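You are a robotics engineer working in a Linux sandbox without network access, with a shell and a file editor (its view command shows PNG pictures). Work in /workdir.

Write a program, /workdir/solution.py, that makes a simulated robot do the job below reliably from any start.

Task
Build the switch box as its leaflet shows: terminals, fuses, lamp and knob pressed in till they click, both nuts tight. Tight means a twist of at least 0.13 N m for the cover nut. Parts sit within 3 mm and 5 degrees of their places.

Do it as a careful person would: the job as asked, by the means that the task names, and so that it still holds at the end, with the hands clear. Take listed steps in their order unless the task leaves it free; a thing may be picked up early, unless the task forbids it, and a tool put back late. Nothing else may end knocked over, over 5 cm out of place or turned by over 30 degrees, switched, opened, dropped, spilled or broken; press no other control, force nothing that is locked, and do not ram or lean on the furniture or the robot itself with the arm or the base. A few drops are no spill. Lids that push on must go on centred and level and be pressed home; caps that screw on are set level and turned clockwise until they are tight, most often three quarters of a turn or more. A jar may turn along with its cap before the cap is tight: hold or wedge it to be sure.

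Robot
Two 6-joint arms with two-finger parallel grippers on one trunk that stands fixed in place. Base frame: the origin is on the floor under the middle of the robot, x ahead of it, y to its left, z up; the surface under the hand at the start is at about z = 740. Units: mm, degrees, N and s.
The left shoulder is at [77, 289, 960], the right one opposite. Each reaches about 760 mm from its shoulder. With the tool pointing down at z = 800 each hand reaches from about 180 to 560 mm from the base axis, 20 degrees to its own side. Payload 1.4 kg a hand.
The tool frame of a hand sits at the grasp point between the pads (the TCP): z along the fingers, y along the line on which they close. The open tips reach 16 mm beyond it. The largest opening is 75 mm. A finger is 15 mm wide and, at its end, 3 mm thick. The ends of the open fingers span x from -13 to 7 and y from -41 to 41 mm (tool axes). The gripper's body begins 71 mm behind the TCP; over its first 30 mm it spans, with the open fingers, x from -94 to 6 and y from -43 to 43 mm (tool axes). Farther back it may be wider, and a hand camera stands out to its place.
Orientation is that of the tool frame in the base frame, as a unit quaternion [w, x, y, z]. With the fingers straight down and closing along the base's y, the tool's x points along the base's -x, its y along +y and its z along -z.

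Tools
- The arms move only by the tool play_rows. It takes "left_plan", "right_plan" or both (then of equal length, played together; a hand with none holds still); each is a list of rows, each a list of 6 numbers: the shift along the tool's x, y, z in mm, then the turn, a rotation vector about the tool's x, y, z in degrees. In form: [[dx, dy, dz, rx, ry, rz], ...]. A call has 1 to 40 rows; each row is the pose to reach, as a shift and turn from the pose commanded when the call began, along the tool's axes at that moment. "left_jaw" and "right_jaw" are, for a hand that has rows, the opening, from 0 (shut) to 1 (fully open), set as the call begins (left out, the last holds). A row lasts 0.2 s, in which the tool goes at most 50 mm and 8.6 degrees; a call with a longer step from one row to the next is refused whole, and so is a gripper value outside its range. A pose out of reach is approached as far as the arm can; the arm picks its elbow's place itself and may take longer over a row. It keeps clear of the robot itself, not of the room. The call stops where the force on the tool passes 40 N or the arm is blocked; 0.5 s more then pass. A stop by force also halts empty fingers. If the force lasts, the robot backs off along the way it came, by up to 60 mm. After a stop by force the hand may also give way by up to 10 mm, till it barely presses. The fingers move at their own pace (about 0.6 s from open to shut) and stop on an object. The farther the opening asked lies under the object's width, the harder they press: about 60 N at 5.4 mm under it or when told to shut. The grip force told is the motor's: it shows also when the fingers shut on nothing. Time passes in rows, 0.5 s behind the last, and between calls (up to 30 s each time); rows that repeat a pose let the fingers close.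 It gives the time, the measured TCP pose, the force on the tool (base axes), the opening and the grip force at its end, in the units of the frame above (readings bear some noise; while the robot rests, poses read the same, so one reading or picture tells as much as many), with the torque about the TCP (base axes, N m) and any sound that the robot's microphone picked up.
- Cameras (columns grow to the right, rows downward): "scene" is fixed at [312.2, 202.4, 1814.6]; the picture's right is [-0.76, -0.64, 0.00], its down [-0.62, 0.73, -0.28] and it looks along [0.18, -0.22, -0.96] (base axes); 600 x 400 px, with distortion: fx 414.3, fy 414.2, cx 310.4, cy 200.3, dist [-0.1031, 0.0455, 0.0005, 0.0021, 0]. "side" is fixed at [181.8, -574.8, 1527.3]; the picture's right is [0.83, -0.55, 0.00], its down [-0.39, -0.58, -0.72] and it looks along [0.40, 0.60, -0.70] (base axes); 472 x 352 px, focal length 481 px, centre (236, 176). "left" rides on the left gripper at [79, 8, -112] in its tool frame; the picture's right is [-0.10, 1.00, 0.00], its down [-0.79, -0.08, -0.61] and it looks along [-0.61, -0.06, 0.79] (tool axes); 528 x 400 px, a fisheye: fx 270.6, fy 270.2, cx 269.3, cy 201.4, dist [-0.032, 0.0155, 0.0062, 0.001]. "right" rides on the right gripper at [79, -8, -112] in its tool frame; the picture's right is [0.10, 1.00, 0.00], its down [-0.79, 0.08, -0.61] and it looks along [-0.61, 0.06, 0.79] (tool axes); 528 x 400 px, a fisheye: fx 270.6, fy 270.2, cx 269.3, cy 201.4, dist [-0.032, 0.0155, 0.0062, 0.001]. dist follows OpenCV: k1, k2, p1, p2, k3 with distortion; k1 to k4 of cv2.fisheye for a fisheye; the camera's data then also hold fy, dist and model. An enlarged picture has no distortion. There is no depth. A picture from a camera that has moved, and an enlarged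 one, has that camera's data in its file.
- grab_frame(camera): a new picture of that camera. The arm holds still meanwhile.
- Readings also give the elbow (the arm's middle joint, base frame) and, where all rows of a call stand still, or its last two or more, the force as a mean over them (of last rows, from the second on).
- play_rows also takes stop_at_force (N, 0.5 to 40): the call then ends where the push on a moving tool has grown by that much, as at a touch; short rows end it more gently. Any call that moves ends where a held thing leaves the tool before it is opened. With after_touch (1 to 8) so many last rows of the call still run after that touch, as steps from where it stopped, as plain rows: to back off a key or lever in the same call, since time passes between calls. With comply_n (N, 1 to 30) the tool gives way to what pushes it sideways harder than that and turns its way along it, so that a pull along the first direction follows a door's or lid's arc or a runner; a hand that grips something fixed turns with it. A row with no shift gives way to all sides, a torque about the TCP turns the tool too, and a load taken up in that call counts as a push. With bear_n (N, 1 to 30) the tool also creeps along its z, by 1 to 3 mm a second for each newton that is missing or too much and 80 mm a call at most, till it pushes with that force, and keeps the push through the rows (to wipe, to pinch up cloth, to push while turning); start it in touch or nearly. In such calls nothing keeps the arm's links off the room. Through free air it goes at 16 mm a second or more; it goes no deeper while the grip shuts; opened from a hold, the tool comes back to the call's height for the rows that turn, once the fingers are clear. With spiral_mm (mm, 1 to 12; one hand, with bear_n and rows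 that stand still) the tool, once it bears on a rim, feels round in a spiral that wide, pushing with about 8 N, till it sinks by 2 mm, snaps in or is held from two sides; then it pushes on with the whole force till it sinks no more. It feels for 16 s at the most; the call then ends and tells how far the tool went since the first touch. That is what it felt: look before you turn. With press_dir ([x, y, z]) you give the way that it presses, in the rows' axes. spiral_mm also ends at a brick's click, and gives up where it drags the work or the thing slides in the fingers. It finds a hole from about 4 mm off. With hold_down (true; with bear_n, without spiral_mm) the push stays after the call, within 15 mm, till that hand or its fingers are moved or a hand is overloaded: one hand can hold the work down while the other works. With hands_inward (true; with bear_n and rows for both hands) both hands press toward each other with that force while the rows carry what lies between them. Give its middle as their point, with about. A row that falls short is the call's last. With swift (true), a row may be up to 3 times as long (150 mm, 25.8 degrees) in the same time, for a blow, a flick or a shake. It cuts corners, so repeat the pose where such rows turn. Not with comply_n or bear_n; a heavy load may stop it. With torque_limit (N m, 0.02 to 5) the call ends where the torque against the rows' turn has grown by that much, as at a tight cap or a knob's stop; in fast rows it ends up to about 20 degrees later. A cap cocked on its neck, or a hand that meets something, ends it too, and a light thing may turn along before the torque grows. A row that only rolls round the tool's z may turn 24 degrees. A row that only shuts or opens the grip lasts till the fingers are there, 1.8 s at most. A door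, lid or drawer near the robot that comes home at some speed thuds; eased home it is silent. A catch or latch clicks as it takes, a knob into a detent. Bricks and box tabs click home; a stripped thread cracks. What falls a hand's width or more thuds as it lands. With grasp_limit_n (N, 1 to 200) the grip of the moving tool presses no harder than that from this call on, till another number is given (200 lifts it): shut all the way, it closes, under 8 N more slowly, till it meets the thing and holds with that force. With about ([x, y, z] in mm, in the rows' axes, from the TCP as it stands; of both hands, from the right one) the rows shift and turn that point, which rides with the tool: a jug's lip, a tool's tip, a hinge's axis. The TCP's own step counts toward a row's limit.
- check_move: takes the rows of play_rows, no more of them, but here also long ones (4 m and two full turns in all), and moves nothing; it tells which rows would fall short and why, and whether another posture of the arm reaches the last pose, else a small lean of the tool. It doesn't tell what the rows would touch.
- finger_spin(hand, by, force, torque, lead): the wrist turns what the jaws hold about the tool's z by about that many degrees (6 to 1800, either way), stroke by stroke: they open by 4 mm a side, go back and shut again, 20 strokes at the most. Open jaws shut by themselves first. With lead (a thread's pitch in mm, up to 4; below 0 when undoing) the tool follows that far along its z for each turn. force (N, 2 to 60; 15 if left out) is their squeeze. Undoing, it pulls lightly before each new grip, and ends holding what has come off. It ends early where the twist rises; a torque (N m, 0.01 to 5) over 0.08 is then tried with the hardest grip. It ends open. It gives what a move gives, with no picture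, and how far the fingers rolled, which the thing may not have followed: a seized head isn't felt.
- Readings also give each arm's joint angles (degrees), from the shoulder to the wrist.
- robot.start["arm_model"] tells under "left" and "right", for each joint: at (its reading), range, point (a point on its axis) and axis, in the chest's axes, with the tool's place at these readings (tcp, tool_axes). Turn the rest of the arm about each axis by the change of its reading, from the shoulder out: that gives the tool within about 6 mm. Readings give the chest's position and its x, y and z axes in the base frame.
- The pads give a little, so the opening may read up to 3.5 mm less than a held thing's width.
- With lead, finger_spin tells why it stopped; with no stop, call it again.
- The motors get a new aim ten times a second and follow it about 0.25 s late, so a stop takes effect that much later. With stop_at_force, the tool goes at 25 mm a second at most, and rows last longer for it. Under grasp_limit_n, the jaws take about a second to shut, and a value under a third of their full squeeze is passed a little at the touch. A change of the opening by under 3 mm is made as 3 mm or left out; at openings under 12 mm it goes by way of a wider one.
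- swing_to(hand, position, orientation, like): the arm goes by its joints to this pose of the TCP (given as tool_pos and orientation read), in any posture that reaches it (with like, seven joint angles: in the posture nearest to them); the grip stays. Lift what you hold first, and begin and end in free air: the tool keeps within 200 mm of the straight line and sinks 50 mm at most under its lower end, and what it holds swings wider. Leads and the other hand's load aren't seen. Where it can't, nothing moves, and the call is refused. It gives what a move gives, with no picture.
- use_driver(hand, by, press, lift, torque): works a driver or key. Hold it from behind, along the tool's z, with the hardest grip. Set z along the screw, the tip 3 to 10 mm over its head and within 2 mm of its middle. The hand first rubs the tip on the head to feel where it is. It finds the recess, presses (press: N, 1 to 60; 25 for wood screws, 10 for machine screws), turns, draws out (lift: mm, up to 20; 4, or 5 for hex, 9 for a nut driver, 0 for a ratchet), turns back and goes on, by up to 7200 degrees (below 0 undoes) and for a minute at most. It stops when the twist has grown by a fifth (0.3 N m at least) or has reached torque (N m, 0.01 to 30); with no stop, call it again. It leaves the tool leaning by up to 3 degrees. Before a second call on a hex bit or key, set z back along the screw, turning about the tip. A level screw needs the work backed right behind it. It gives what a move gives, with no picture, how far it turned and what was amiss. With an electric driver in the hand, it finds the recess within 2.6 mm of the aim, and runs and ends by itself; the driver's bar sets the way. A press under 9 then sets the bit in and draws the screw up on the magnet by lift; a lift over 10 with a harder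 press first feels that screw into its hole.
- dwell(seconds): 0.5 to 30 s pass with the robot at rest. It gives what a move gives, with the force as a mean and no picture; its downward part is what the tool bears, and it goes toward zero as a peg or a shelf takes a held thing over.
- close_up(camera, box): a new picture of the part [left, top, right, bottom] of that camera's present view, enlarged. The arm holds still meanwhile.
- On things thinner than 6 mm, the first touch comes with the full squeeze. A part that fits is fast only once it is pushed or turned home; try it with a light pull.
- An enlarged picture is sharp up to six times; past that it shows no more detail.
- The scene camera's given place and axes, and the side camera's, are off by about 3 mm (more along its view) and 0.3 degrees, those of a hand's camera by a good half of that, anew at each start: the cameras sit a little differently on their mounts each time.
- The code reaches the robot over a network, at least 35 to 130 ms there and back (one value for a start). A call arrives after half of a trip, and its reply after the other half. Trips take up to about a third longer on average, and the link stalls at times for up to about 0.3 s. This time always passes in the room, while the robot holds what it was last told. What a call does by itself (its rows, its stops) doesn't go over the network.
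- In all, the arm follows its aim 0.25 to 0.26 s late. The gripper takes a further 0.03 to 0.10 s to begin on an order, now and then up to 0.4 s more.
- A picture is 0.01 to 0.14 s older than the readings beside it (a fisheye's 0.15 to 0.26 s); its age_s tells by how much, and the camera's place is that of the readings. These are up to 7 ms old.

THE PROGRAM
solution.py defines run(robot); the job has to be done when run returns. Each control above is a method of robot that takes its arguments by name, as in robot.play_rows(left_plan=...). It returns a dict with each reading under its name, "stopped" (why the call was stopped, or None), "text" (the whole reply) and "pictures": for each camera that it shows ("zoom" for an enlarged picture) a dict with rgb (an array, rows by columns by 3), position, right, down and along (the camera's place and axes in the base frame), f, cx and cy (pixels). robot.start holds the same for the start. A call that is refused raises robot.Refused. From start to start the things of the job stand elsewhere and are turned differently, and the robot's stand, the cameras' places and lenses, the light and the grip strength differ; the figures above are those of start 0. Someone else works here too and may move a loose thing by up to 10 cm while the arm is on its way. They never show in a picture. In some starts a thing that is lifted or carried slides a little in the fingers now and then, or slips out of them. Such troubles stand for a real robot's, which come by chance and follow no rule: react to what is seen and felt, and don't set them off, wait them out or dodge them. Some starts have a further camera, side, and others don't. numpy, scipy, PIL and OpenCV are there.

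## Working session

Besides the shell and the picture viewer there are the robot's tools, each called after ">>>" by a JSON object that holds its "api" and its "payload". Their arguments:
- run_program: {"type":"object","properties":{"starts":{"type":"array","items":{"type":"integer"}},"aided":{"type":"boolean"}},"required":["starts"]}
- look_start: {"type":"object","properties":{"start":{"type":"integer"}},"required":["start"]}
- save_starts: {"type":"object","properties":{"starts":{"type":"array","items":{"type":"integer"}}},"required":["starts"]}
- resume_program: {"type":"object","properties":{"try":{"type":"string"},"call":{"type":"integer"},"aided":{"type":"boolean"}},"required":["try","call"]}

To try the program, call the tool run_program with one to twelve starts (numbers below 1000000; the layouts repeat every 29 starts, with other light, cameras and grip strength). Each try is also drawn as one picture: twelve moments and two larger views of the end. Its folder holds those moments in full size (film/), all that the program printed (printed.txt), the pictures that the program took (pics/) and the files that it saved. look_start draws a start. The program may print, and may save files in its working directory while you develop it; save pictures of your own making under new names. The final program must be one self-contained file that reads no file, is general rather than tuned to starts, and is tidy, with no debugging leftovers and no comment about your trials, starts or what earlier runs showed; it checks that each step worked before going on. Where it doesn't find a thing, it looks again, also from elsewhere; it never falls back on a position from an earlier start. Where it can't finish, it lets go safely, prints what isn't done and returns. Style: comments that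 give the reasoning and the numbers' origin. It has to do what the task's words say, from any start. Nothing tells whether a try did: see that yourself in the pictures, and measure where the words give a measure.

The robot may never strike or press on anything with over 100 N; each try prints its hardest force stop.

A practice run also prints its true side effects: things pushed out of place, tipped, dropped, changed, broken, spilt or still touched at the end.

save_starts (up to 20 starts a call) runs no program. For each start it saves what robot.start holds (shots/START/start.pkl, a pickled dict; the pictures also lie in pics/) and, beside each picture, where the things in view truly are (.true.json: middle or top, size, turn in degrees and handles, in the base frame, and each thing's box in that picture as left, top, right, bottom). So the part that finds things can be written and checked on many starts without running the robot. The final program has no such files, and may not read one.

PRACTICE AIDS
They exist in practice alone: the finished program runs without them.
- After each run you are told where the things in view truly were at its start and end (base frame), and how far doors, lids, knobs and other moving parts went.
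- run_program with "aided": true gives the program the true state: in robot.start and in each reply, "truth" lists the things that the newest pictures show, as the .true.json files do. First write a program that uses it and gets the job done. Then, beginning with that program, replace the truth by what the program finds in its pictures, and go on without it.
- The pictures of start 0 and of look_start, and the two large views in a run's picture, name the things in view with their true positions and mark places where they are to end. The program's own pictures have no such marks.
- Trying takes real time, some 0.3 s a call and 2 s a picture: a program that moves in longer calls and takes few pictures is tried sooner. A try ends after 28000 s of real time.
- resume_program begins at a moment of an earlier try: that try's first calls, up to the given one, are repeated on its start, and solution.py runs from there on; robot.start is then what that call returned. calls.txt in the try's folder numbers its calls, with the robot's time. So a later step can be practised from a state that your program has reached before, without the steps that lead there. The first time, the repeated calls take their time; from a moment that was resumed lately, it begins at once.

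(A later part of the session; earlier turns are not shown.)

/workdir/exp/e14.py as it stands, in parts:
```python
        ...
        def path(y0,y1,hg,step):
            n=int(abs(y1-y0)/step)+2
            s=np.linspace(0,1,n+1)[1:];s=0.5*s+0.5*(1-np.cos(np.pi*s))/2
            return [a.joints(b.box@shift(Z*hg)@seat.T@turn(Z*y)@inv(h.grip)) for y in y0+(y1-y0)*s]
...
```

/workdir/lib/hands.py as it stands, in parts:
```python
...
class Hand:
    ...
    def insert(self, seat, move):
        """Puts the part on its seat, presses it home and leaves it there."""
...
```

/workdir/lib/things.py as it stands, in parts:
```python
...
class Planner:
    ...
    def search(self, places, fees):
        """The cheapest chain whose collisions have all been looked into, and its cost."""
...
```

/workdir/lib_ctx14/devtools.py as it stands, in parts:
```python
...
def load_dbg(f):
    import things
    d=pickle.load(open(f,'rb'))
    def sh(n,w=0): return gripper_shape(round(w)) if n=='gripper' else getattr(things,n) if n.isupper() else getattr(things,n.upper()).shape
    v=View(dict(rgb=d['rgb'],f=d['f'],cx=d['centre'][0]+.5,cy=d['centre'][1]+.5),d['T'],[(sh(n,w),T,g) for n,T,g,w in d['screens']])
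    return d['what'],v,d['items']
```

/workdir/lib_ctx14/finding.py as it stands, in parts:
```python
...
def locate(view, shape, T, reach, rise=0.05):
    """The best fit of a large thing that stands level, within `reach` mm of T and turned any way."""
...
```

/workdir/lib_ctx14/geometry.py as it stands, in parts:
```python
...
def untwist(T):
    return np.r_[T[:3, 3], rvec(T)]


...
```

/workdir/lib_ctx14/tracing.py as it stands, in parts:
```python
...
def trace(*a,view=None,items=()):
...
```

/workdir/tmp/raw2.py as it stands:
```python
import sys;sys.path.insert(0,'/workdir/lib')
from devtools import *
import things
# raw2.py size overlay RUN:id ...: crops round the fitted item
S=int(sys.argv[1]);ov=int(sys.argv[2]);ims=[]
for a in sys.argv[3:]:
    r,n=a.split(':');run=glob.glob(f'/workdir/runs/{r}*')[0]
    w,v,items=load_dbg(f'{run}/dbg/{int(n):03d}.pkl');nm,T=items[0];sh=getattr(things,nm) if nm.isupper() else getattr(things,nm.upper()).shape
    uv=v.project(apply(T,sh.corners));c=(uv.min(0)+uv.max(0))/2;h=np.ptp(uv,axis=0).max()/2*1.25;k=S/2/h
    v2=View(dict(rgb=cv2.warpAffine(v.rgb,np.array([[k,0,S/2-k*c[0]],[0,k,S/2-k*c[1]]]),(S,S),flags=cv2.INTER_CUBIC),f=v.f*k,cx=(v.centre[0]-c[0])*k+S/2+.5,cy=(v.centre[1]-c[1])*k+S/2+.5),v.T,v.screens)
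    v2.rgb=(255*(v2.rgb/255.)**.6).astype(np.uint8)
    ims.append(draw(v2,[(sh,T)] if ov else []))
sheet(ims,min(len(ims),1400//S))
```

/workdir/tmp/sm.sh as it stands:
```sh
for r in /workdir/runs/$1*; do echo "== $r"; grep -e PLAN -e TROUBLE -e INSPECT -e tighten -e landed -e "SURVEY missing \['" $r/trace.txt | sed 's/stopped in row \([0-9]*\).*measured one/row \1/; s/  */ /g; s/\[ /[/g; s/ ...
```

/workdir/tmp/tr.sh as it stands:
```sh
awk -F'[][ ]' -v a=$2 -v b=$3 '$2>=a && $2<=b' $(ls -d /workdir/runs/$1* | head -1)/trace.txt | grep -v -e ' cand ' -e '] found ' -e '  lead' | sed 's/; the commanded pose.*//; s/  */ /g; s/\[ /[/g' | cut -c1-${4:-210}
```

View /workdir/tmp/m.png

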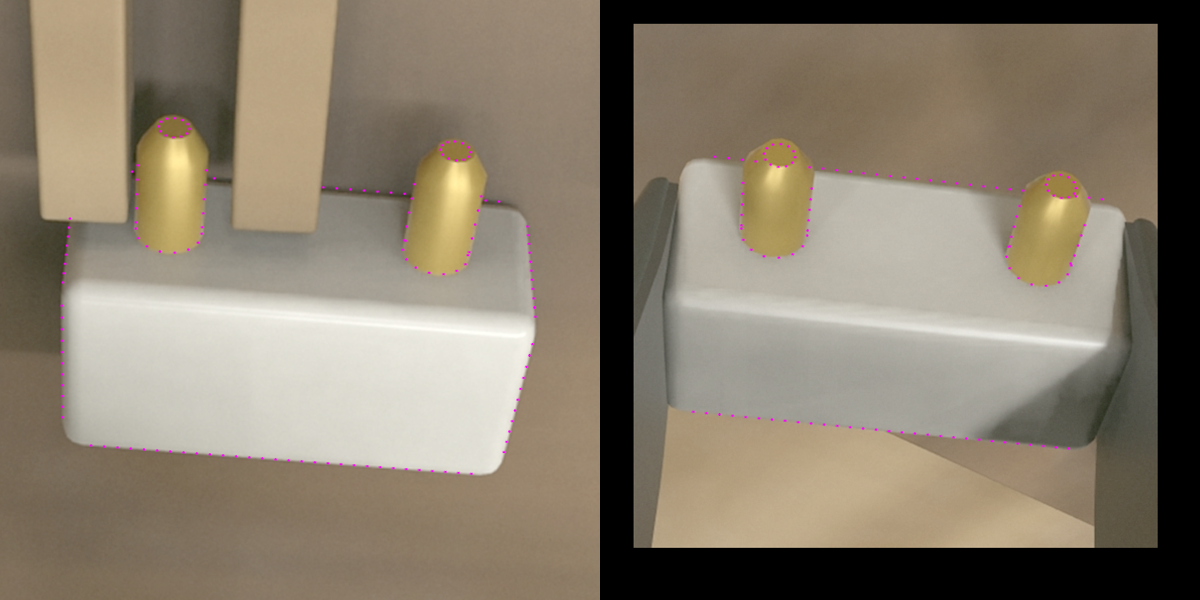

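```bash
cd /workdir; cat runs/04[345]*/trace.txt | grep "PLAN turning" | awk '{print $5,$7,$8}' | sort | uniq -c | sort -k4; echo; python3 - <<'E'
import re,glob,collections
d=collections.defaultdict(list)
for f in glob.glob('/workdir/runs/04[2345]*/trace.txt'):
    L=open(f).read().splitlines();name=None
    for i,l in enumerate(L):
        m=re.search(r'refit (\w+ \w+)',l)
        if m: name=m.group(1).split()[-1] if 'terminal' in l else m.group(1)
        m=re.search(r'\] shut ([\d.]+)',l)
        if m:
            nx=[x for x in L[i+1:i+4] if ' play ' in x]
            a=re.findall(r'\[([^\]]*)\]',nx[0]) if nx else None
            d[name].append((float(m.group(1)),float(a[2].split()[1]) if a else 0,f.split('/')[-2]))
for k,v in d.items():
    print(k,sorted(collections.Counter(round(x[0],1) for x in v).items()))
    print('   rise lead j2 worst',sorted((x[1],x[2]) for x in v)[:4])
E
```

```text
      3 r d4.0 CD10>CD10
      7 l d4.0 CD10>CD10
      3 r d4.0 CD15>CD15
      4 l d4.0 CD15>CD15
      2 l d1.5 CD25>CD25
      3 r d1.5 CD25>CD25
      2 r d1.5 CD30>CD30
      5 l d1.5 CD30>CD30
      1 l d1.5 CD35>CD35
      2 r d1.5 CD35>CD35
      2 r d1.5 CD40>CD40
      1 l d1.5 CD45>CD45
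      1 l d4.0 CD5>CD5
      1 r d1.5 CD60>CD60

terminal [(13.2, 1), (20.8, 1), (20.9, 1), (21.0, 1), (21.1, 1), (21.2, 1), (21.3, 1), (38.6, 1), (38.7, 2), (38.8, 6), (38.9, 27), (39.0, 16), (39.1, 63), (39.2, 30), (39.3, 2), (40.7, 1)]
   rise lead j2 worst [(-2.34, '043_start116'), (-2.25, '043_start121'), (-2.17, '043_start122'), (-2.13, '043_start128')]
fuse carrier [(16.8, 2), (16.9, 4), (17.0, 5), (17.1, 7), (17.2, 4), (40.8, 2), (40.9, 9), (41.0, 16), (41.1, 4), (41.2, 9), (41.3, 1), (41.4, 1), (41.9, 1), (42.6, 1)]
   rise lead j2 worst [(-6.94, '045_start144'), (-2.39, '043_start127'), (-2.37, '043_start130'), (-2.29, '043_start130')]
cable grommet [(12.0, 20), (12.1, 11), (12.2, 9), (27.2, 3)]
   rise lead j2 worst [(-2.29, '043_start124'), (-2.18, '043_start130'), (-2.14, '043_start127'), (-2.05, '044_start128')]
cover panel [(59.6, 7), (59.7, 5), (59.8, 6)]
   rise lead j2 worst [(-2.99, '043_start128'), (-2.98, '043_start121'), (-2.97, '044_start135'), (-2.96, '043_start130')]
cover nut [(20.0, 3), (20.1, 1), (20.2, 4), (20.3, 4), (20.4, 4), (20.5, 6), (20.6, 2), (20.7, 8), (20.8, 4), (20.9, 1)]
   rise lead j2 worst [(-2.16, '043_start128'), (-2.12, '044_start134'), (-2.06, '045_start141'), (-1.98, '043_start122')]
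fluted knob [(25.9, 1), (26.0, 4), (26.1, 1), (26.2, 1), (26.4, 2), (26.5, 1), (26.6, 2), (26.7, 1), (26.8, 4), (26.9, 2), (27.0, 1)]
   rise lead j2 worst [(-2.43, '044_start135'), (-2.06, '043_start122'), (-2.03, '044_start134'), (-2.0, '045_start139')]
pilot lamp [(15.2, 1), (15.3, 1), (15.4, 2), (15.5, 1), (15.7, 1), (15.8, 2), (15.9, 2), (16.0, 2), (16.1, 1), (16.3, 1), (16.4, 2)]
   rise lead j2 worst [(-2.22, '043_start119'), (-2.1, '043_start124'), (-1.98, '043_start127'), (-1.98, '045_start136')]
```

```bash
cd /workdir; cat tmp/f3.py | head -40; cat lib/devtools.py | head -60; bash tmp/tr.sh 045_start144 849 866 200
```

```text
import sys;sys.path.insert(0,'/workdir/tmp')
from bundle import *
from finding import *
import tracing,os
want=[int(a) for a in sys.argv[1:] if a.isdigit()];ims=[]
if os.path.exists('trace.txt'): os.remove('trace.txt')
tracing.S['on']=True
crops=[]
def crop(f,c,p,n):
    c=f.project(c);k=3;S=270
    v=View(dict(rgb=cv2.warpAffine(f.rgb,np.array([[k,0,S/2-k*c[0]],[0,k,S/2-k*c[1]]]),(S,S),flags=cv2.INTER_CUBIC),f=f.f*k,cx=(f.centre[0]-c[0])*k+S/2+.5,cy=(f.centre[1]-c[1])*k+S/2+.5),f.T)
    crops.extend([cv2.putText(draw(v,[],1,1.2),str(n),(3,18),0,.6,(255,255,255),1),draw(v,[(p.kind.shape,p.T)] if p.T is not None else [],1,1.2)])
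for n,(c,f),th in scenes():
    if want and n not in want: continue
    t0=time.time();tb=truth_bench(th);trace('SCENE',n)
    bc=locate(c,BOX,shift((520,20,752)),160);board=locate(f,GROUND,bc.T,20,8);dz=752-board.T[2,3];f.T=shift(Z*dz)@f.T;board.T=shift(Z*dz)@board.T;box=locate(f,BOX,board.T,10)
    parts=[Part(p.name,p.kind,p.tone) for p in tb.parts];b=Bench(parts,board.T,box.T)
    cov=locate(f,COVER.shape,b.at(*COVER_REST,15),20);b.cover.T=cov.T;t1=time.time()
    Finder(f,b,[p for p in parts if p.T is None]).find();miss=[p for p in parts if p.T is None]
    off=tb.box@inv(board.T);bad=[]
    for p in parts:
        if p.T is None:
            for t in th:
                if t['name']==p.name: crop(f,apply(inv(off),t['centre']),p,n)
        if p.T is None or p.kind is COVER: continue
        T=off@p.T;t=min([t for t in th if t['name']==p.name],key=lambda t:norm(t['centre']-T[:3,3]))
        d=T[:3,3]-t['centre'];dt=angle(T[:3,2],Z)-t['tilt']
        if norm(d)>3.5 or abs(dt)>7: bad.append(f"{p.name[:9]} d={d.round(0)} tilt {angle(T[:3,2],Z):.0f}/{t['tilt']}");crop(f,apply(inv(off),t['centre']),p,n)
    if bad or miss: print(n,f'{t1-t0:.1f}+{time.time()-t1:.1f}s',f'{dz:.1f} {bc.found:.2f} {box.found:.2f} {board.found:.2f} {cov.found:.2f}',untwist(inv(board.T)@box.T)[[0,1,5]].round(1),'MISSING '+str([p.name for p in miss]) if miss else '',bad,flush=True)
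    f.screens=[]
    if want: ims.append(draw(f,[(p.kind.shape,p.T) for p in parts if p.T is not None]+[(BOX,b.box),(FIXTURES,b.board),(GROUND,b.board)]))
if ims: sheet(ims,1)
if crops: sheet(crops[:36],6,'/workdir/tmp/c.png')
import sys,json,glob,pickle,time
from things import *
from PIL import Image
np.set_printoptions(precision=2,suppress=True,linewidth=200)
KINDS={'cover panel':COVER,'cable grommet':GROMMET,'cover nut':NUT,'fuse carrier':FUSE,'pilot lamp':LAMP,'fluted knob':KNOB,'grey terminal':TERMINAL,'blue terminal':TERMINAL,'green terminal':TERMINAL}
TONES={'cover panel':'pale','cable grommet':'dark','cover nut':'brass','fuse carrier':'pale','pilot lamp':'red','fluted knob':'dark','grey terminal':'pale','blue terminal':'blue','green terminal':'green'}
def truth_of(i):
    th={}
    for f in glob.glob(f'/workdir/shots/{i%29}/pics/*.true.json'):
        for t in json.load(open(f))['things']: th[(t['name'],tuple(t['centre']))]=t
    return list(th.values())
def truth_bench(th):
    c=[t for t in th if t['name']=='switch box'][0]['centre'];B=shift([c[0],c[1],752]);parts=[]
    for t in th:
        if t['name'] in KINDS:
            k=KINDS[t['name']];T=shift(t['centre'])@turn(Z*(t['yaw']+90))@turn(X*t['tilt'])
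            if k is COVER: T=shift([t['centre'][0],t['centre'][1],767])
            parts.append(Part(t['name'],k,TONES[t['name']],T))
    return Bench(parts,B,B)
class FakeRobot:
    def __init__(s,i): s.start=pickle.load(open(f'/workdir/shots/{i}/start.pkl','rb'))
def draw(view,items,scale=1,gain=1.0):
    im=np.clip(cv2.resize(view.rgb,None,fx=scale,fy=scale,interpolation=cv2.INTER_CUBIC)*gain,0,255).astype(np.uint8)
    for it in items:
        sh,T=it[:2];col=it[2] if len(it)>2 else (255,0,255)
        p,t=view.visible(sh,T)
        for u,v in (view.project(apply(T,p))+.5)*scale-.5:
            cv2.circle(im,(int(u*16),int(v*16)),10,col,-1,cv2.LINE_AA,4)
    return im
def sheet(ims,cols,name='/workdir/tmp/m.png'):
    h=max(i.shape[0] for i in ims);w=max(i.shape[1] for i in ims)
    W=np.zeros((h*((len(ims)+cols-1)//cols),w*cols,3),np.uint8)
    for i,m in enumerate(ims): W[(i//cols)*h:(i//cols)*h+m.shape[0],(i%cols)*w:(i%cols)*w+m.shape[1]]=m
    Image.fromarray(W).save(name)
def describe(m,B):
    def tl(T):
        T=T@m.grasp;return f"{'CD' if T[2,0]<0 else 'BD'}{angle(T[:3,2],-Z):.0f}"
    e=inv(B)@m.end
    return f"{m.arm.hand[0]} w{m.width:.0f} d{m.part.kind.depths[m.index]} {tl(m.start)}>{tl(m.end)} ({m.costs[0]:.1f},{m.costs[1]:.1f})"+('' if m.last else f"@{e[0,3]:.0f},{e[1,3]:.0f},{e[2,3]:.0f}")

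def load_dbg(f):
    import things
    d=pickle.load(open(f,'rb'))
    def sh(n,w=0): return gripper_shape(round(w)) if n=='gripper' else getattr(things,n) if n.isupper() else getattr(things,n.upper()).shape
    v=View(dict(rgb=d['rgb'],f=d['f'],cx=d['centre'][0]+.5,cy=d['centre'][1]+.5),d['T'],[(sh(n,w),T,g) for n,T,g,w in d['screens']])
    return d['what'],v,d['items']
[849 1963s] play l 11 [-43.62 34.74 99.55 -4.22 19.3 13.5 ] [0.06 -1.62 -0.98 0.75 0.03 -0.15] [-0.6 -0.2 -1.5] 35.80 
[849 1964s] PLAN turning r w21 d1.5 CD60>CD60 (0.2,0.5) 
[850 1969s] play l 31 [49.88 -15.82 97.97 79.89 0.08 0.2 ] [0.5 -0.76 -0.75 0.56 -0.54 -0.66] [1.2 -0.8 -2.8] 35.80 
[852 1973s] play r 32 [18.56 29.56 110.69 -6. 42.2 34.8 ] [0.29 1.19 0.22 -0.23 0.76 0.45] [-0.1 -0.9 1.8] 74.90 
[853 1974s] learn right 3 330 0.91 1.68 [-0.87 1.02 -0.71 0.06 0.01 0.02] #145
[853 1974s] box [-30.26 8.67 -0. 0. 0. -3.86] 
[854 1975s] refit cover nut 154 0.71 7.68 [487.42 -48.35 809.94] [0.46 -0.32 5.94] [0.4 0.01 -0. ] [-20.39 34.8 34.8 34.81 29.67 29.67 29.68 29.55] #146
[854 1975s] INSPECT cover nut [-0.17 -0.53 5.94 0.13 -0.37 -0. ] 0.71 
[854 1975s] truth 
[855 1978s] play r 17 [15.69 49.02 69.6 55.39 58.59 83.8 ] [-0.29 1.04 -0.56 0.06 0.82 0.28] [-6.1 -0.6 -0.1] 29.90 
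[856 1979s] learn right 1 361 0.89 3.38 [0.44 -0.37 -0.79 -0.01 -0.12 -0.04] #147
[856 1979s] box [-30.21 8.61 -0. 0. 0. -3.88] 
[857 1980s] play r 10 [15.39 52.08 73.39 48.2 58.6 83.7 ] [-0.32 1.3 0.83 -0.77 0.72 -0.5 ] [0.2 0.6 2.1] 29.90 
[857 1980s] settle 0 [-0.21 0.37 -0.53 0.06 0.11 -0. ] 
[858 1982s] play r 8 [15.39 53.4 74.78 45.59 58.6 83.5 ] [-0.32 1.31 0.37 -0.45 0.72 -0.31] [-0.7 0.6 1.1] 29.90 
[859 1993s] play r 20 [47.14 57.56 66.5 56.17 -60.37 -88.21] [0.11 2.24 0.85 -0.52 2.71 0.34] [-2.6 -4.7 5.9] 21.20 
[859 1993s] stroke 1 5.44 [1.25 -0.67 4.39 -0.6 -0.67 0.52] [0.06 -0.06 0.02] [-2.6 -4.7 5.9] 21.20 15.40 
[860 2002s] play r 16 [15.06 53.83 74.98 49.27 56.78 83.91] [0.33 0.96 -1.38 -3.24 2.4 0. ] [-7.9 -1.9 1.2] 30.00 
[860 2002s] back [13. 11.73 9.73 2.97 -3.48 0.39] [5. 4.69 3.89] 
[860 2002s] settle 0 [4.69 5.38 4.87 0.99 -1.16 0.05] 
[861 2005s] play r 3 [15.19 53.77 74.73 49.34 56.51 83.89] [0.89 -0.01 -2.44 -2.03 1.89 0.85] [-5.5 -2.6 -1.2] 30.00 
[861 2005s] trim [0.66 0. -1.86 -1.54 0.99 0.47] [0.12 -0.06 -0.26 0.06 -0.27 -0.01] 
[861 2005s] settle 1 [4.3 5.42 4.31 1.01 -1.08 0.05] 
[862 2007s] play r 3 [14.96 53.8 74.82 47.81 57.69 84.6 ] [0.2 -0.11 -0.18 -2.29 2.68 0.35] [-3.9 -1.9 -0.6] 30.00 
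[862 2007s] trim [0. 0. 0. -3.39 3.24 0.69] [-0.22 0.04 0.09 -1.52 1.18 0.71] 
[862 2007s] settle 2 [2.04 3.98 3.35 0.52 -0.52 0.01] 
[863 2010s] play r 3 [14.71 53.81 74.79 47.79 58.5 84.6 ] [0.22 -0.08 -0.06 -2.57 2.32 -0.03] [-2.8 -2.7 0.1] 30.20 
[863 2010s] trim [0. 0. 0. -2.17 2.52 0. ] [-0.25 0.01 -0.03 -0.02 0.81 0.01] 
[863 2010s] settle 3 [2.08 4.02 2.38 0.25 -0.57 0.03] 
[864 2018s] play r 20 [46.57 58.25 69.8 59.87 -58.1 -87.31] [0.67 1.41 -2.42 -4.29 0.43 -0.45] [-5.8 -8.1 0.4] 0.00 
[864 2018s] stroke 2 5.04 [27.37 25.04 25.77 3.85 -8.13 0.93] [0.01 0.01 -0.01] [-5.8 -8.1 0.4] 0.00 0.10 
[865 2024s] play r 16 [16.03 54.48 71.47 47.98 58.81 83.5 ] [-0.25 1.13 -0.32 -1.01 0.33 -0.42] [-4.3 0.5 1. ] 30.00 
[865 2024s] back [-2.28 -5.83 -4.93 0.07 -0.35 -0.56] [4.09 2.36 1.92] 
[865 2024s] TROUBLE cover nut the fingers miss the nut 
[866 2024s] play r 2 [16.03 54.41 71.48 47.68 58.8 83.6 ] [-0.01 -0.01 -0.1 0.23 0.04 -0.13] [-1. 0.2 -0.1] 30.00 
```

```bash
cd /workdir; cp -r lib lib_ctx15; grep -h "SURVEY" runs/045_start144/trace.txt | head -5; cat > tmp/bd1.py <<'E'
import sys;sys.path.insert(0,'/workdir/lib')
from devtools import *
from finding import *
import re
for run in sys.argv[1:]:
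    run=glob.glob(f'/workdir/runs/{run}*')[0]
    ids=[int(re.search(r'#(\d+)',l).group(1)) for l in open(run+'/trace.txt') if 'SURVEY' in l]
    b0=None
    for n in ids[:6]:
        w,v,items=load_dbg(f'{run}/dbg/{n:03d}.pkl')
        if v.T[2,3]<1500: continue
        box=items[-1][1];v.screens=[]
        b0=box if b0 is None else b0
        t=time.time();f=locate(v,GROUND,b0,60)
        print(run[-12:],n,'%.1fs'%(time.time()-t),'%.2f'%f.found,f.count,untwist(inv(b0)@f.T),untwist(inv(b0)@box))
E
python3 tmp/bd1.py 045_start144 045_start118 045_start141 044_start134 043_start118 043_start128
```

```text
[30 70s] SURVEY missing []  #1
[257 708s] SURVEY missing []  #49
[552 1521s] SURVEY missing ['cover nut']  #108
[555 1528s] SURVEY missing []  #109
[580 1560s] SURVEY missing ['cover nut']  #111
045_start144 1 0.2s 0.88 244 [ 0.03  0.19  0.   -0.    0.    0.05] [0. 0. 0. 0. 0. 0.]
045_start144 49 0.2s 0.65 244 [-24.09  61.08  -0.    -0.     0.    -4.3 ] [-28.43   6.08  -0.     0.     0.    -4.36]
045_start144 108 0.4s 0.88 244 [-28.18   6.19  -0.    -0.     0.    -4.3 ] [-29.96   8.25  -0.     0.     0.    -3.67]
045_start144 111 0.2s 0.60 243 [-23.97  62.72  -0.     0.     0.    -4.28] [-29.96   8.24  -0.     0.     0.    -3.67]
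045_start118 1 0.2s 0.71 244 [ 0.09 -0.08 -0.   -0.    0.    0.02] [0. 0. 0. 0. 0. 0.]
045_start118 170 0.2s 0.71 244 [ 0.51  0.06 -0.   -0.    0.    0.01] [ 4.82  0.5  -0.   -0.    0.   -0.36]
045_start141 1 0.2s 0.74 244 [-0.63 -0.09  0.01 -0.   -0.    0.04] [0. 0. 0. 0. 0. 0.]
045_start141 156 0.2s 0.74 244 [-0.55  0.01  0.   -0.   -0.    0.02] [ 5.2   1.47 -0.   -0.   -0.   -1.77]
044_start134 1 0.2s 0.70 244 [-0.67  0.41  0.   -0.   -0.    0.01] [0. 0. 0. 0. 0. 0.]
044_start134 26 0.2s 0.71 244 [-0.75  0.31  0.01 -0.   -0.    0.  ] [-0.    0.04  0.   -0.   -0.    0.01]
043_start118 1 0.2s 0.72 244 [ 0.1  -0.07 -0.   -0.    0.    0.02] [0. 0. 0. 0. 0. 0.]
043_start118 58 0.2s 0.72 244 [ 0.16 -0.11 -0.   -0.    0.    0.02] [-0.39 -0.18  0.   -0.    0.   -0.04]
043_start118 72 0.2s 0.72 244 [ 0.27 -0.06 -0.   -0.    0.    0.04] [-2.8  -0.98  0.    0.   -0.    0.88]
043_start128 1 0.2s 0.81 244 [-0.23  0.06 -0.   -0.    0.01  0.04] [0. 0. 0. 0. 0. 0.]
043_start128 48 0.2s 0.81 244 [-0.23  0.13 -0.   -0.    0.01  0.03] [-2.34  0.58 -0.   -0.    0.    0.94]
043_start128 129 0.2s 0.82 244 [-0.17  0.08 -0.   -0.    0.    0.04] [-2.39  0.95 -0.   -0.    0.    0.95]
```

```bash
cd /workdir; cat tmp/edit1.py; bash tmp/sm.sh 045_start118 170 | tail -32; bash tmp/sm.sh 045_start141 170 | tail -32
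```

```text
def sub(path,*pairs):
    s=open(path).read()
    for a,b in zip(pairs[::2],pairs[1::2]):
        assert s.count(a)==1,(path,s.count(a),a)
        s=s.replace(a,b)
    open(path,'w').write(s)
def cut(path,start,end,new):
    s=open(path).read();assert s.count(start)==1,(start,s.count(start));a=s.index(start);b=s.index(end,a) if end else len(s)
    open(path,'w').write(s[:a]+new+s[b:])
562 landed [0. 0. -0.] [1.96 1.17 -8.95 0.35 -0.91 0.44]
566 PLAN turning r w21 d4.0 CD15>CD15 (0.0,0.0) 
569 INSPECT cover nut [0.09 0.69 4.68 -0.56 -0.09 0. ] 0.53 
618 tighten free [0.04 -0.03 0.04] [-3. -2.7 14.4] 50.00 [0.45 1.61 1.87 0.51 -0.66 156.15] [] 
626 tighten free [0.08 -0.13 0. ] [-6.2 -2.6 12.2] 49.40 [1.3 -0.03 2.16 0.82 -1.09 156.11] [] 
634 tighten free [0.01 -0.05 0. ] [-2.8 -1.4 14.4] 49.80 [1. 0.59 2.07 0.8 -0.91 156.21] [] 
641 INSPECT cover nut [0.07 0.73 -0.68 -0.56 -0.25 -0. ] 0.52 
650 tighten free [0.06 -0.14 0.02] [-4.8 -2.4 12.4] 50.60 [0.74 -0.68 2.14 0.66 -0.78 156.07] [] 
657 INSPECT cover nut [0.01 0.61 -1.03 -0.72 -0.13 0.01] 0.53 
666 tighten stop row 27 [-0.1 -0.04 -0.09] [0.3 0.3 3.5] 50.10 [-1.1 0.93 1.15 0.21 -0.42 105.8 ] [] 
673 INSPECT cover nut [-0.46 0.29 -1.08 -0.4 -0.4 -0. ] 0.52 
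681 tighten stop row 3 [0.12 -0.2 -0.22] [-0.1 1.2 2.9] 50.20 [-0.14 -0.75 1.27 -0.23 0.04 8.12] [] 
688 INSPECT cover nut [-0.41 0.29 -1.14 -0.43 -0.38 -0. ] 0.53 
688 PLAN fluted knob 1.15 ['r w27 d4.0 BD10>BD10 (0.0,0.1)'] 
704 landed [0. -0. -0.] [0.18 0.41 -10.67 0.08 -0.76 3.08]
712 landed [0.62 -1.37 -0. ] [-0.42 1.34 -10.44 0.37 0.13 0.45]
726 landed [-0.62 1.37 0. ] [0.14 -1.13 -10.52 -0.95 -1.01 0.71]
734 landed [0. -0. -0.] [-0.12 -0.14 -10.48 0.57 0.05 0.26]
742 landed [1.23 -2.74 -0. ] [-1.74 2.03 -10.45 0.84 0.21 0.37]
754 landed [-1.23 2.74 0. ] [1.03 -2.24 -10.48 -0.44 -0.84 1.66]
764 landed [1.85 -4.1 -0. ] [-2.28 3.99 -10.52 1.01 0.58 -0. ]
776 landed [-1.85 4.1 0. ] [1.73 -4.38 -10.44 -0.02 -0.61 0.77]
787 landed [0.62 -1.37 -0. ] [-1.3 1.05 -10.35 1.25 0.4 -0.15]
798 landed [-0.62 1.37 0. ] [0.22 -1.53 -10.31 -1.24 -0.9 0.35]
802 TROUBLE fluted knob the fluted knob does not go in 
832 PLAN fluted knob 2.45 ['r w27 d7.0 CD15>CD15 (0.0,0.0)@-133,-211,14', 'r w27 d1.5 CD55>BD35 (0.0,0.1)'] 
848 PLAN fluted knob 1.33 ['r w27 d1.5 CD55>BD35 (0.0,0.1)'] 
864 landed [0. -0. -0.] [0.69 1.41 -5.98 0.18 -0.23 0.1 ]
875 INSPECT fluted knob [0.32 0.19 -1.77 -0.22 -0. -0. ] 0.73 
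875 PLAN pilot lamp 1.08 ['r w18 d4.0 BD5>BD5 (0.0,0.0)'] 
892 landed [0. -0. -0.] [1.26 0.68 -10.49 -0.63 -0.83 0.04]
904 INSPECT pilot lamp [0.11 0.14 -0.76 -0.25 0.36 -0. ] 0.73 
506 tighten stop row 17 [0.11 -0.11 -0.11] [-1.4 -1. 3.5] 52.40 [-1.31 2.97 2.29 0.14 0.08 63.64] [] 
513 INSPECT cover nut [-0.13 0.39 -0.16 -0.18 0.23 0. ] 0.64 
520 tighten stop row 3 [0.05 -0.07 -0.33] [-6.2 -0.8 -0.8] 53.20 [-0.38 1.49 1.18 -0.1 -0.07 2.55] [] 
527 INSPECT cover nut [0.4 0.2 -0.37 -0.37 0.22 0. ] 0.65 
527 PLAN cover nut 1.09 ['r w21 d4.0 CD10>CD10 (0.0,0.0)'] 
542 landed [0. 0. -0.] [1.34 0.86 -6.77 0.02 -0.58 0.68]
546 PLAN turning r w21 d4.0 CD10>CD10 (0.0,0.0) 
548 INSPECT cover nut [0.06 0.28 5.63 -0.26 0.07 0. ] 0.53 
604 tighten free [-0.09 0.1 0.04] [3.2 2.1 8.8] 52.70 [1. -0.65 2.51 -0.01 0.91 155.69] [] 
612 tighten free [-0.04 0.13 0.04] [0.3 0.2 8.5] 52.90 [0.25 2.89 2.71 -0.02 1.72 155.72] [] 
619 tighten stop row 30 [-0.11 -0.15 -0.1 ] [-0.7 -1.1 3.2] 53.40 [-0.31 -0.48 0.75 -0.03 0.53 115.85] [] 
626 INSPECT cover nut [0.03 0.33 -0.32 -0.35 -0.07 0. ] 0.56 
635 tighten stop row 4 [-0.01 -0.06 -0.28] [-0.2 -0.2 1. ] 52.50 [0.78 -0.48 0.84 -0.02 -0.14 6.99] [] 
642 INSPECT cover nut [0.01 0.33 -0.32 -0.31 0.04 0. ] 0.56 
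642 PLAN fluted knob 1.12 ['r w27 d4.0 CD0>BD0 (0.0,0.0)'] 
658 landed [0. -0. -0.] [-0.49 0.58 -10.4 -0.29 -0.09 2.53]
665 landed [0.51 -1.41 -0. ] [-1.08 0.98 -10. -0.1 0.03 0.57]
674 landed [-0.51 1.41 0. ] [-0.43 -1.49 -10.02 -0.95 -0.32 0.41]
683 landed [0. -0. -0.] [-0.65 0.1 -10.25 0.03 0.3 -0.59]
691 landed [1.02 -2.82 -0. ] [-1.69 2.56 -10.43 0.6 0.69 -0.7 ]
703 landed [-1.02 2.82 0. ] [0.32 -2.93 -10.13 -0.16 -0.01 -1.09]
714 landed [1.53 -4.23 -0. ] [-2.18 4.45 -10.4 0.78 0.68 -0.43]
724 landed [-1.53 4.23 0. ] [0.81 -3.98 -10.32 -0.88 -0.35 0.26]
733 landed [0.51 -1.41 -0. ] [-1.12 1.25 -10.65 0.99 0.81 -0.41]
744 landed [-0.51 1.41 0. ] [-0.29 -0.94 -10.37 -0.43 0.1 0.68]
748 TROUBLE fluted knob the fluted knob does not go in 
776 PLAN fluted knob 1.24 ['r w27 d1.5 CD15>CD15 (0.0,0.0)'] 
792 landed [0. 0. -0.] [1.17 0.93 -5.1 0.32 -0.37 -0.26]
802 INSPECT fluted knob [0.11 0.15 -1.34 0.13 0.13 0. ] 0.77 
802 PLAN pilot lamp 1.08 ['r w18 d4.0 BD0>BD0 (0.0,0.0)'] 
819 landed [0. -0. -0.] [0.31 0.59 -10.52 0.16 -0.32 -0.71]
829 INSPECT pilot lamp [0.03 -0.2 0.09 -0.03 0.24 -0.01] 0.79 
```

```bash
cd /workdir; bash tmp/tr.sh 045_start141 642 675 200 | grep -v -e " play " -e trim; bash tmp/tr.sh 045_start141 776 802 200 | grep -v -e " play " -e trim
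```

```text
[642 1951s] refit cover nut 128 0.56 1.43 [526.04 -153.04 803.68] [-0.33 -0.06 -0.32] [0.03 -0.31 0. ] [18.9 18.9 18.89 18.93 -14.06 15.54 15.55 15.54] #129
[642 1951s] INSPECT cover nut [0.01 0.33 -0.32 -0.31 0.04 0. ] 0.56 
[642 1951s] truth 
[642 1951s] CKPT 642 fluted knob t= 1313.10 
[642 1953s] PLAN fluted knob 1.12 ['r w27 d4.0 CD0>BD0 (0.0,0.0)'] 
[644 1957s] refit fluted knob 89 0.70 0.99 [347.64 -287.94 749.42] [0.1 0.46 1.43] [-0.19 -0.04 -0.03] [22.41 22.39 22.35 22.39 12.96 13.14 13.23 12.94] #130
[645 1959s] settle 0 [0.13 0.56 0.19 0.03 -0.11 0.21] 
[646 1960s] settle 0 [0.14 -0.08 0.49 0.02 -0.1 0.09] 
[646 1960s] at grasp [1.1 -0.14 0.99 0.06 -0.26 0.22] 
[647 1961s] shut 26.70 53.40 
[650 1972s] grip fluted knob 26.70 51 0.72 0.10 [-0.14 -0.13 0.13 0.07 0.23 0.01] #131
[651 1974s] learn right 1 250 0.93 1.02 [-0.35 0.22 -0.39 -0.02 0.06 0.01] #132
[651 1974s] box [5.58 1.6 -0. -0. -0. -1.76] 
[653 1978s] learn right 1 203 0.92 0.64 [0. 0.37 -0.05 -0.01 0.02 0.02] #133
[653 1978s] box [5.58 1.73 -0. -0. -0. -1.75] 
[654 1979s] grip fluted knob 26.70 51 0.72 0.02 [-0.08 0.01 0.08 0.05 0.19 -0. ] #134
[654 1979s] settle 0 [2.66 2.14 0.34 -0.12 -0.23 0.01] 
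[655 1981s] settle 1 [0.7 1.26 0.16 -0.2 -0.25 0.67] 
[656 1983s] settle 2 [0.02 1.18 0.13 -0.2 -0.24 0.84] 
[657 1984s] settle 3 [0.1 1.23 0.1 -0.2 -0.26 0.84] 
[658 1987s] landed [0. -0. -0.] [-0.49 0.58 -10.4 -0.29 -0.09 2.53] [-2.1 -0.8 4.7] [26.39 57.77 53.79 68.5 1.5 -103. ] 
[659 1990s] press 2 [-0.46 0.48 -10.14 -0.27 -0.03 1.35] [-5.7 -2.8 3.8] [] 
[660 1993s] press 7 [-0.42 1.06 -9.36 -0.09 0.03 1.14] [2. 0.6 10.9] [] 
[662 1999s] backed off 13.74 [-5.5 -2. -1.2] [] 
[663 2000s] learn right 3 202 0.91 1.31 [0.19 -0. 0.36 0.02 -0.02 -0.03] #135
[663 2000s] box [5.76 1.71 -0. -0. -0. -1.79] 
[664 2001s] grip fluted knob 26.70 51 0.71 0.02 [0.03 0. -0.08 0.02 0.19 0. ] #136
[664 2001s] settle 0 [-0.33 -0.09 -0.08 -0.02 -0.04 0.17] 
[665 2005s] landed [0.51 -1.41 -0. ] [-1.08 0.98 -10. -0.1 0.03 0.57] [-1.9 -1.5 3.9] [26.31 58.38 52.59 69.1 1.1 -101. ] 
[666 2008s] press 2 [-0.61 -0.32 -9.79 -0.07 0.03 0.5 ] [-2.3 -2.4 5.1] [] 
[667 2011s] press 7 [-0.36 0.1 -8.89 0.08 -0.03 0.5 ] [-2.9 -1.3 9.1] [] 
[669 2015s] backed off 10.93 [0.5 0.1 -1.4] [] 
[670 2016s] learn right 4 200 0.92 0.23 [-0.24 -0.07 -0.11 -0.01 0.02 0.03] #137
[670 2016s] box [5.53 1.65 -0. -0. -0. -1.75] 
[671 2017s] grip fluted knob 26.70 51 0.72 0.01 [-0.02 0.01 0.01 0.02 0.16 -0. ] #138
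[671 2017s] settle 0 [-1.79 4.65 0.93 0.01 -0.34 0.05] 
[672 2020s] settle 1 [-1.05 1.96 -0.21 -0.51 -0.27 0.13] 
[673 2021s] settle 2 [-0.87 0.26 -0.1 -0.76 -0.34 0.13] 
[674 2025s] landed [-0.51 1.41 0. ] [-0.43 -1.49 -10.02 -0.95 -0.32 0.41] [-3.1 -1.9 5. ] [26.19 58.48 52.56 68.97 2. -100.91] 
[675 2028s] press 2 [-0.87 0.33 -9.81 -0.85 -0.34 0.41] [-4.9 -2.9 5. ] [] 
[776 2242s] survey box 0.92 [-0.5 -0.6 -0. -0. 0. 0.05] 
[776 2243s] SURVEY missing [] #156
[776 2245s] PLAN fluted knob 1.24 ['r w27 d1.5 CD15>CD15 (0.0,0.0)'] 
[779 2252s] refit fluted knob 88 0.67 1.09 [348.41 -288.29 749.52] [-0.09 0.34 1.52] [-0.14 0.08 0. ] [20.33 20.36 20.38 20.35 8.46 8.65 8.82 8.39] #157
[780 2254s] settle 0 [0.11 0.01 0.36 -0.03 -0.25 0.05] 
[781 2256s] settle 0 [0.13 -0.28 1.02 0.02 -0.18 -0.03] 
[782 2256s] settle 1 [0.12 0. -1.58 0.07 0.27 -0.01] 
[783 2257s] settle 2 [0.22 -0.05 0.13 0.07 -0.03 -0.01] 
[783 2257s] at grasp [0.65 -0.09 0.26 0.18 -0.09 -0.03] 
[784 2258s] shut 26.40 52.90 
[787 2271s] grip fluted knob 26.40 50 0.72 0.04 [-0.34 -0.03 0.42 0.02 0.07 -0. ] #158
[788 2273s] learn right 1 257 0.94 0.43 [-0.33 -0.05 -0.18 -0. 0.03 0.03] #159
[788 2273s] box [5.5 1.51 -0. -0. -0. -1.8 ] 
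[790 2277s] learn right 1 206 0.95 0.98 [-0.19 0.21 0.22 0.03 -0.02 -0.07] #160
[790 2277s] box [5.43 1.6 -0. -0. -0. -1.84] 
[791 2278s] grip fluted knob 26.40 50 0.71 0.01 [0.05 -0.01 -0.1 -0.03 -0.07 0.01] #161
[791 2278s] settle 0 [0.46 0.84 -0.26 0.06 0.05 -0.06] 
[792 2285s] landed [0. 0. -0.] [1.17 0.93 -5.1 0.32 -0.37 -0.26] [-1.7 -2. 1.5] [31.22 54.84 58.9 52.58 -3.19 -14.7 ] 
[793 2289s] press 8 [1.57 1.21 0.45 0.45 -0.59 -0.2 ] [3.8 2. 12.8] [] 
[794 2292s] press 8 [1.17 0.96 0.44 0.39 -0.51 -0.2 ] [3.3 1.5 12.1] [] 
[795 2296s] press 14 [1.32 1.06 0.98 0.37 -0.47 -0.19] [-0.1 0. 12.4] [] 
[796 2301s] press 20 [1.19 1.13 1.25 0.36 -0.42 -0.18] [0.4 -0.2 12.3] [] 
[797 2306s] press 25 [1.3 1.26 1.91 0.43 -0.45 -0.18] [1.8 0.9 11.2] ['heard: snap'] 
[801 2313s] learn right 3 271 0.96 0.15 [0.58 -0.49 0. 0.01 0. 0.03] #162
[801 2313s] box [5.97 1.1 -0. -0. -0. -1.81] 
[802 2314s] refit fluted knob 51 0.77 0.64 [493.84 -36.36 804.36] [-0.17 0.07 -1.34] [-0.15 0.1 0. ] [16.06 16.06 16.06 16.06 -12.69 13.29 13.29 13.29] #163
[802 2314s] INSPECT fluted knob [0.11 0.15 -1.34 0.13 0.13 0. ] 0.77 
[802 2314s] truth 
[802 2314s] CKPT 802 pilot lamp t= 1508.90 
[802 2314s] PLAN pilot lamp 1.08 ['r w18 d4.0 BD0>BD0 (0.0,0.0)'] 
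```

```bash
cd /workdir; python3 tmp/raw2.py 340 1 045_start141:130 045_start141:131 045_start141:134 045_start141:136 045_start141:157 045_start141:158 045_start141:161 045_start141:163; sed -n 120,217p lib/models.py
```

```text
        s.line(*[(m * x, y, 12.6) for x, y in ((14.05, 2.02), (10.6, 2.02), (10.6, -2.02), (14.05, -2.02))])
        s.line((m * 10.6, 2.02, -8.7), (m * 10.6, -2.02, -8.7))
    return s.done()


def nut_shape():
    s = Shape(1.1)
    s.rod(0, 0, 10.58, -2.6, 7.5, ribs=0.32)
    s.rod(0, 0, 7.22, -7.5, -2.6, 'ls')
    s.circle(0, 0, 7.5, 3.25)
    s.circle(0, 0, -7.5, 3.6)
    return s.done()


def knob_shape():
    s = Shape(1.3)
    s.rod(0, 0, 13.72, -8, 3, 'ls', ribs=0.16)
    s.dome(13.1, 3, 7.9, 1.8)
    return s.done()


def lamp_shape():
    s = Shape(1.0)
    s.dome(8.92, 4.1, 16, 4.2)
    s.circle(0, 0, 4.1, 8.92)
    s.rod(0, 0, 10.92, 0, 2.65, 'ls')
    s.paint('pale')
    s.circle(0, 0, 3.15, 10.38)
    s.rod(0, 0, 7.4, -13.7, 0, 's')
    s.rod(0, 0, 5.6, -16, -13.7, 'l')
    return s.done()


def cover_shape():
    """The cover's origin is in the middle of its upper face."""
    s = Shape(2.0)
    s.block(-59.95, 59.95, -92.4, 92.4, RIM - COVER_TOP, 0, 'h', 3.0)
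    holes = [(0, y, 3.7) for y in STUDS] + [(45, y, 1.6) for y in (7.8, 18.8, 29.8)]
    for x, y, r in holes + [(*SHAFT, 4.1), (*LAMP_HOLE, 7.8)]:
        s.circle(x, y, 0, r)
    for x in (35.9, 41.4):          # a slot
        s.line((x, 62, 0), (x, 74, 0))
    s.block(4, 16, -30, 30, 11, 21.5, '')       # the handle
    s.paint('dark')
    for m in (1, -1):
        s.block(4.6, 15.4, m * 29.1, m * 19.2, 0, 11, 'l')
        s.paint('dark')
    return s.done()


BOX, FIXTURES, GROUND, SURROUNDINGS = box_shape(), fixtures_shape(), ground_shape(), surroundings_shape()

# A finger is a wedge with a flat inner face. Rows: the tool's z, the x of its slanted back, its thickness.
TIP, FINGER_FRONT = 16.0, 6.5
FINGER = np.array([(TIP, -5.5, 2.6), (0, -19, 5.0), (-14, -28, 7.8), (-30, -49, 18), (-50, -94, 26), (-66, -94, 26)])
PAD = 0.4                                      # a finger's face lies this much outside the opening read


@functools.lru_cache(None)
def gripper_shape(opening):
    """The gripper as its camera sees it, with the fingers' outlines as edges."""
    s = Shape(1.0)
    for m in (1, -1):
        def out(thickness):
            return m * (opening / 2 + PAD + thickness)
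        for rows in zip(FINGER[:-1], FINGER[1:]):
            s.hulls.append(np.array([(x, out(y), z) for z, back, thick in rows
                                     for x in (FINGER_FRONT, back) for y in (0, thick)]))
        s.line((-26.3, out(0), -12), (-17.5, out(0), 2), (-5.3, out(0), 15.5), (5.5, out(0), TIP))
        s.line(*[(FINGER_FRONT, out(y), z) for y, z in ((0.3, 15), (1.8, 15), (2.6, 14), (5, 0), (7.8, -14))])
    s.block(-94, FINGER_FRONT, -45, 45, -100, -60, '')
    return s.done()


def gripper_skin():
    """Points all over the shut gripper, and for each the way it goes as the fingers open."""
    points, sides = [], []
    for z in np.r_[np.arange(TIP, -30, -3.0), np.arange(-32, -67, -6.0)]:
        back, thick = (np.interp(-z, -FINGER[:, 0], FINGER[:, k]) for k in (1, 2))
        gap = 3 if z > -30 else 8
        xs = np.linspace(back, FINGER_FRONT, int((FINGER_FRONT - back) / gap) + 2)
        ys = np.linspace(0, thick, int(thick / gap) + 2)
        for x, y, m in itertools.product(xs, ys, (1, -1)):
            if x in xs[[0, -1]] or y in ys[[0, -1]]:
                points.append((x, m * (y + PAD), z))
                sides.append(m)
    # The body, the motor and wrist behind it, the camera's rod, and the camera on either side of it.
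    for box in ((-94, 6.5, -45, 45, -101, -66), (-80, -8, -36, 36, -200, -101),
                (0, 75, -14, 14, -127, -115), (74, 98, -20, 20, -133, -108)):
        grid = [np.linspace(a, b, int((b - a) / 12) + 2) for a, b in zip(box[::2], box[1::2])]
        shell = [p for p in itertools.product(*grid) if any(v in g[[0, -1]] for v, g in zip(p, grid))]
        points += shell
        sides += [0] * len(shell)
    return np.array(points), np.outer(sides, Y / 2)


SKIN, SKIN_OPENING = gripper_skin()
SKIN_HULL = SKIN[ConvexHull(SKIN).vertices]
```

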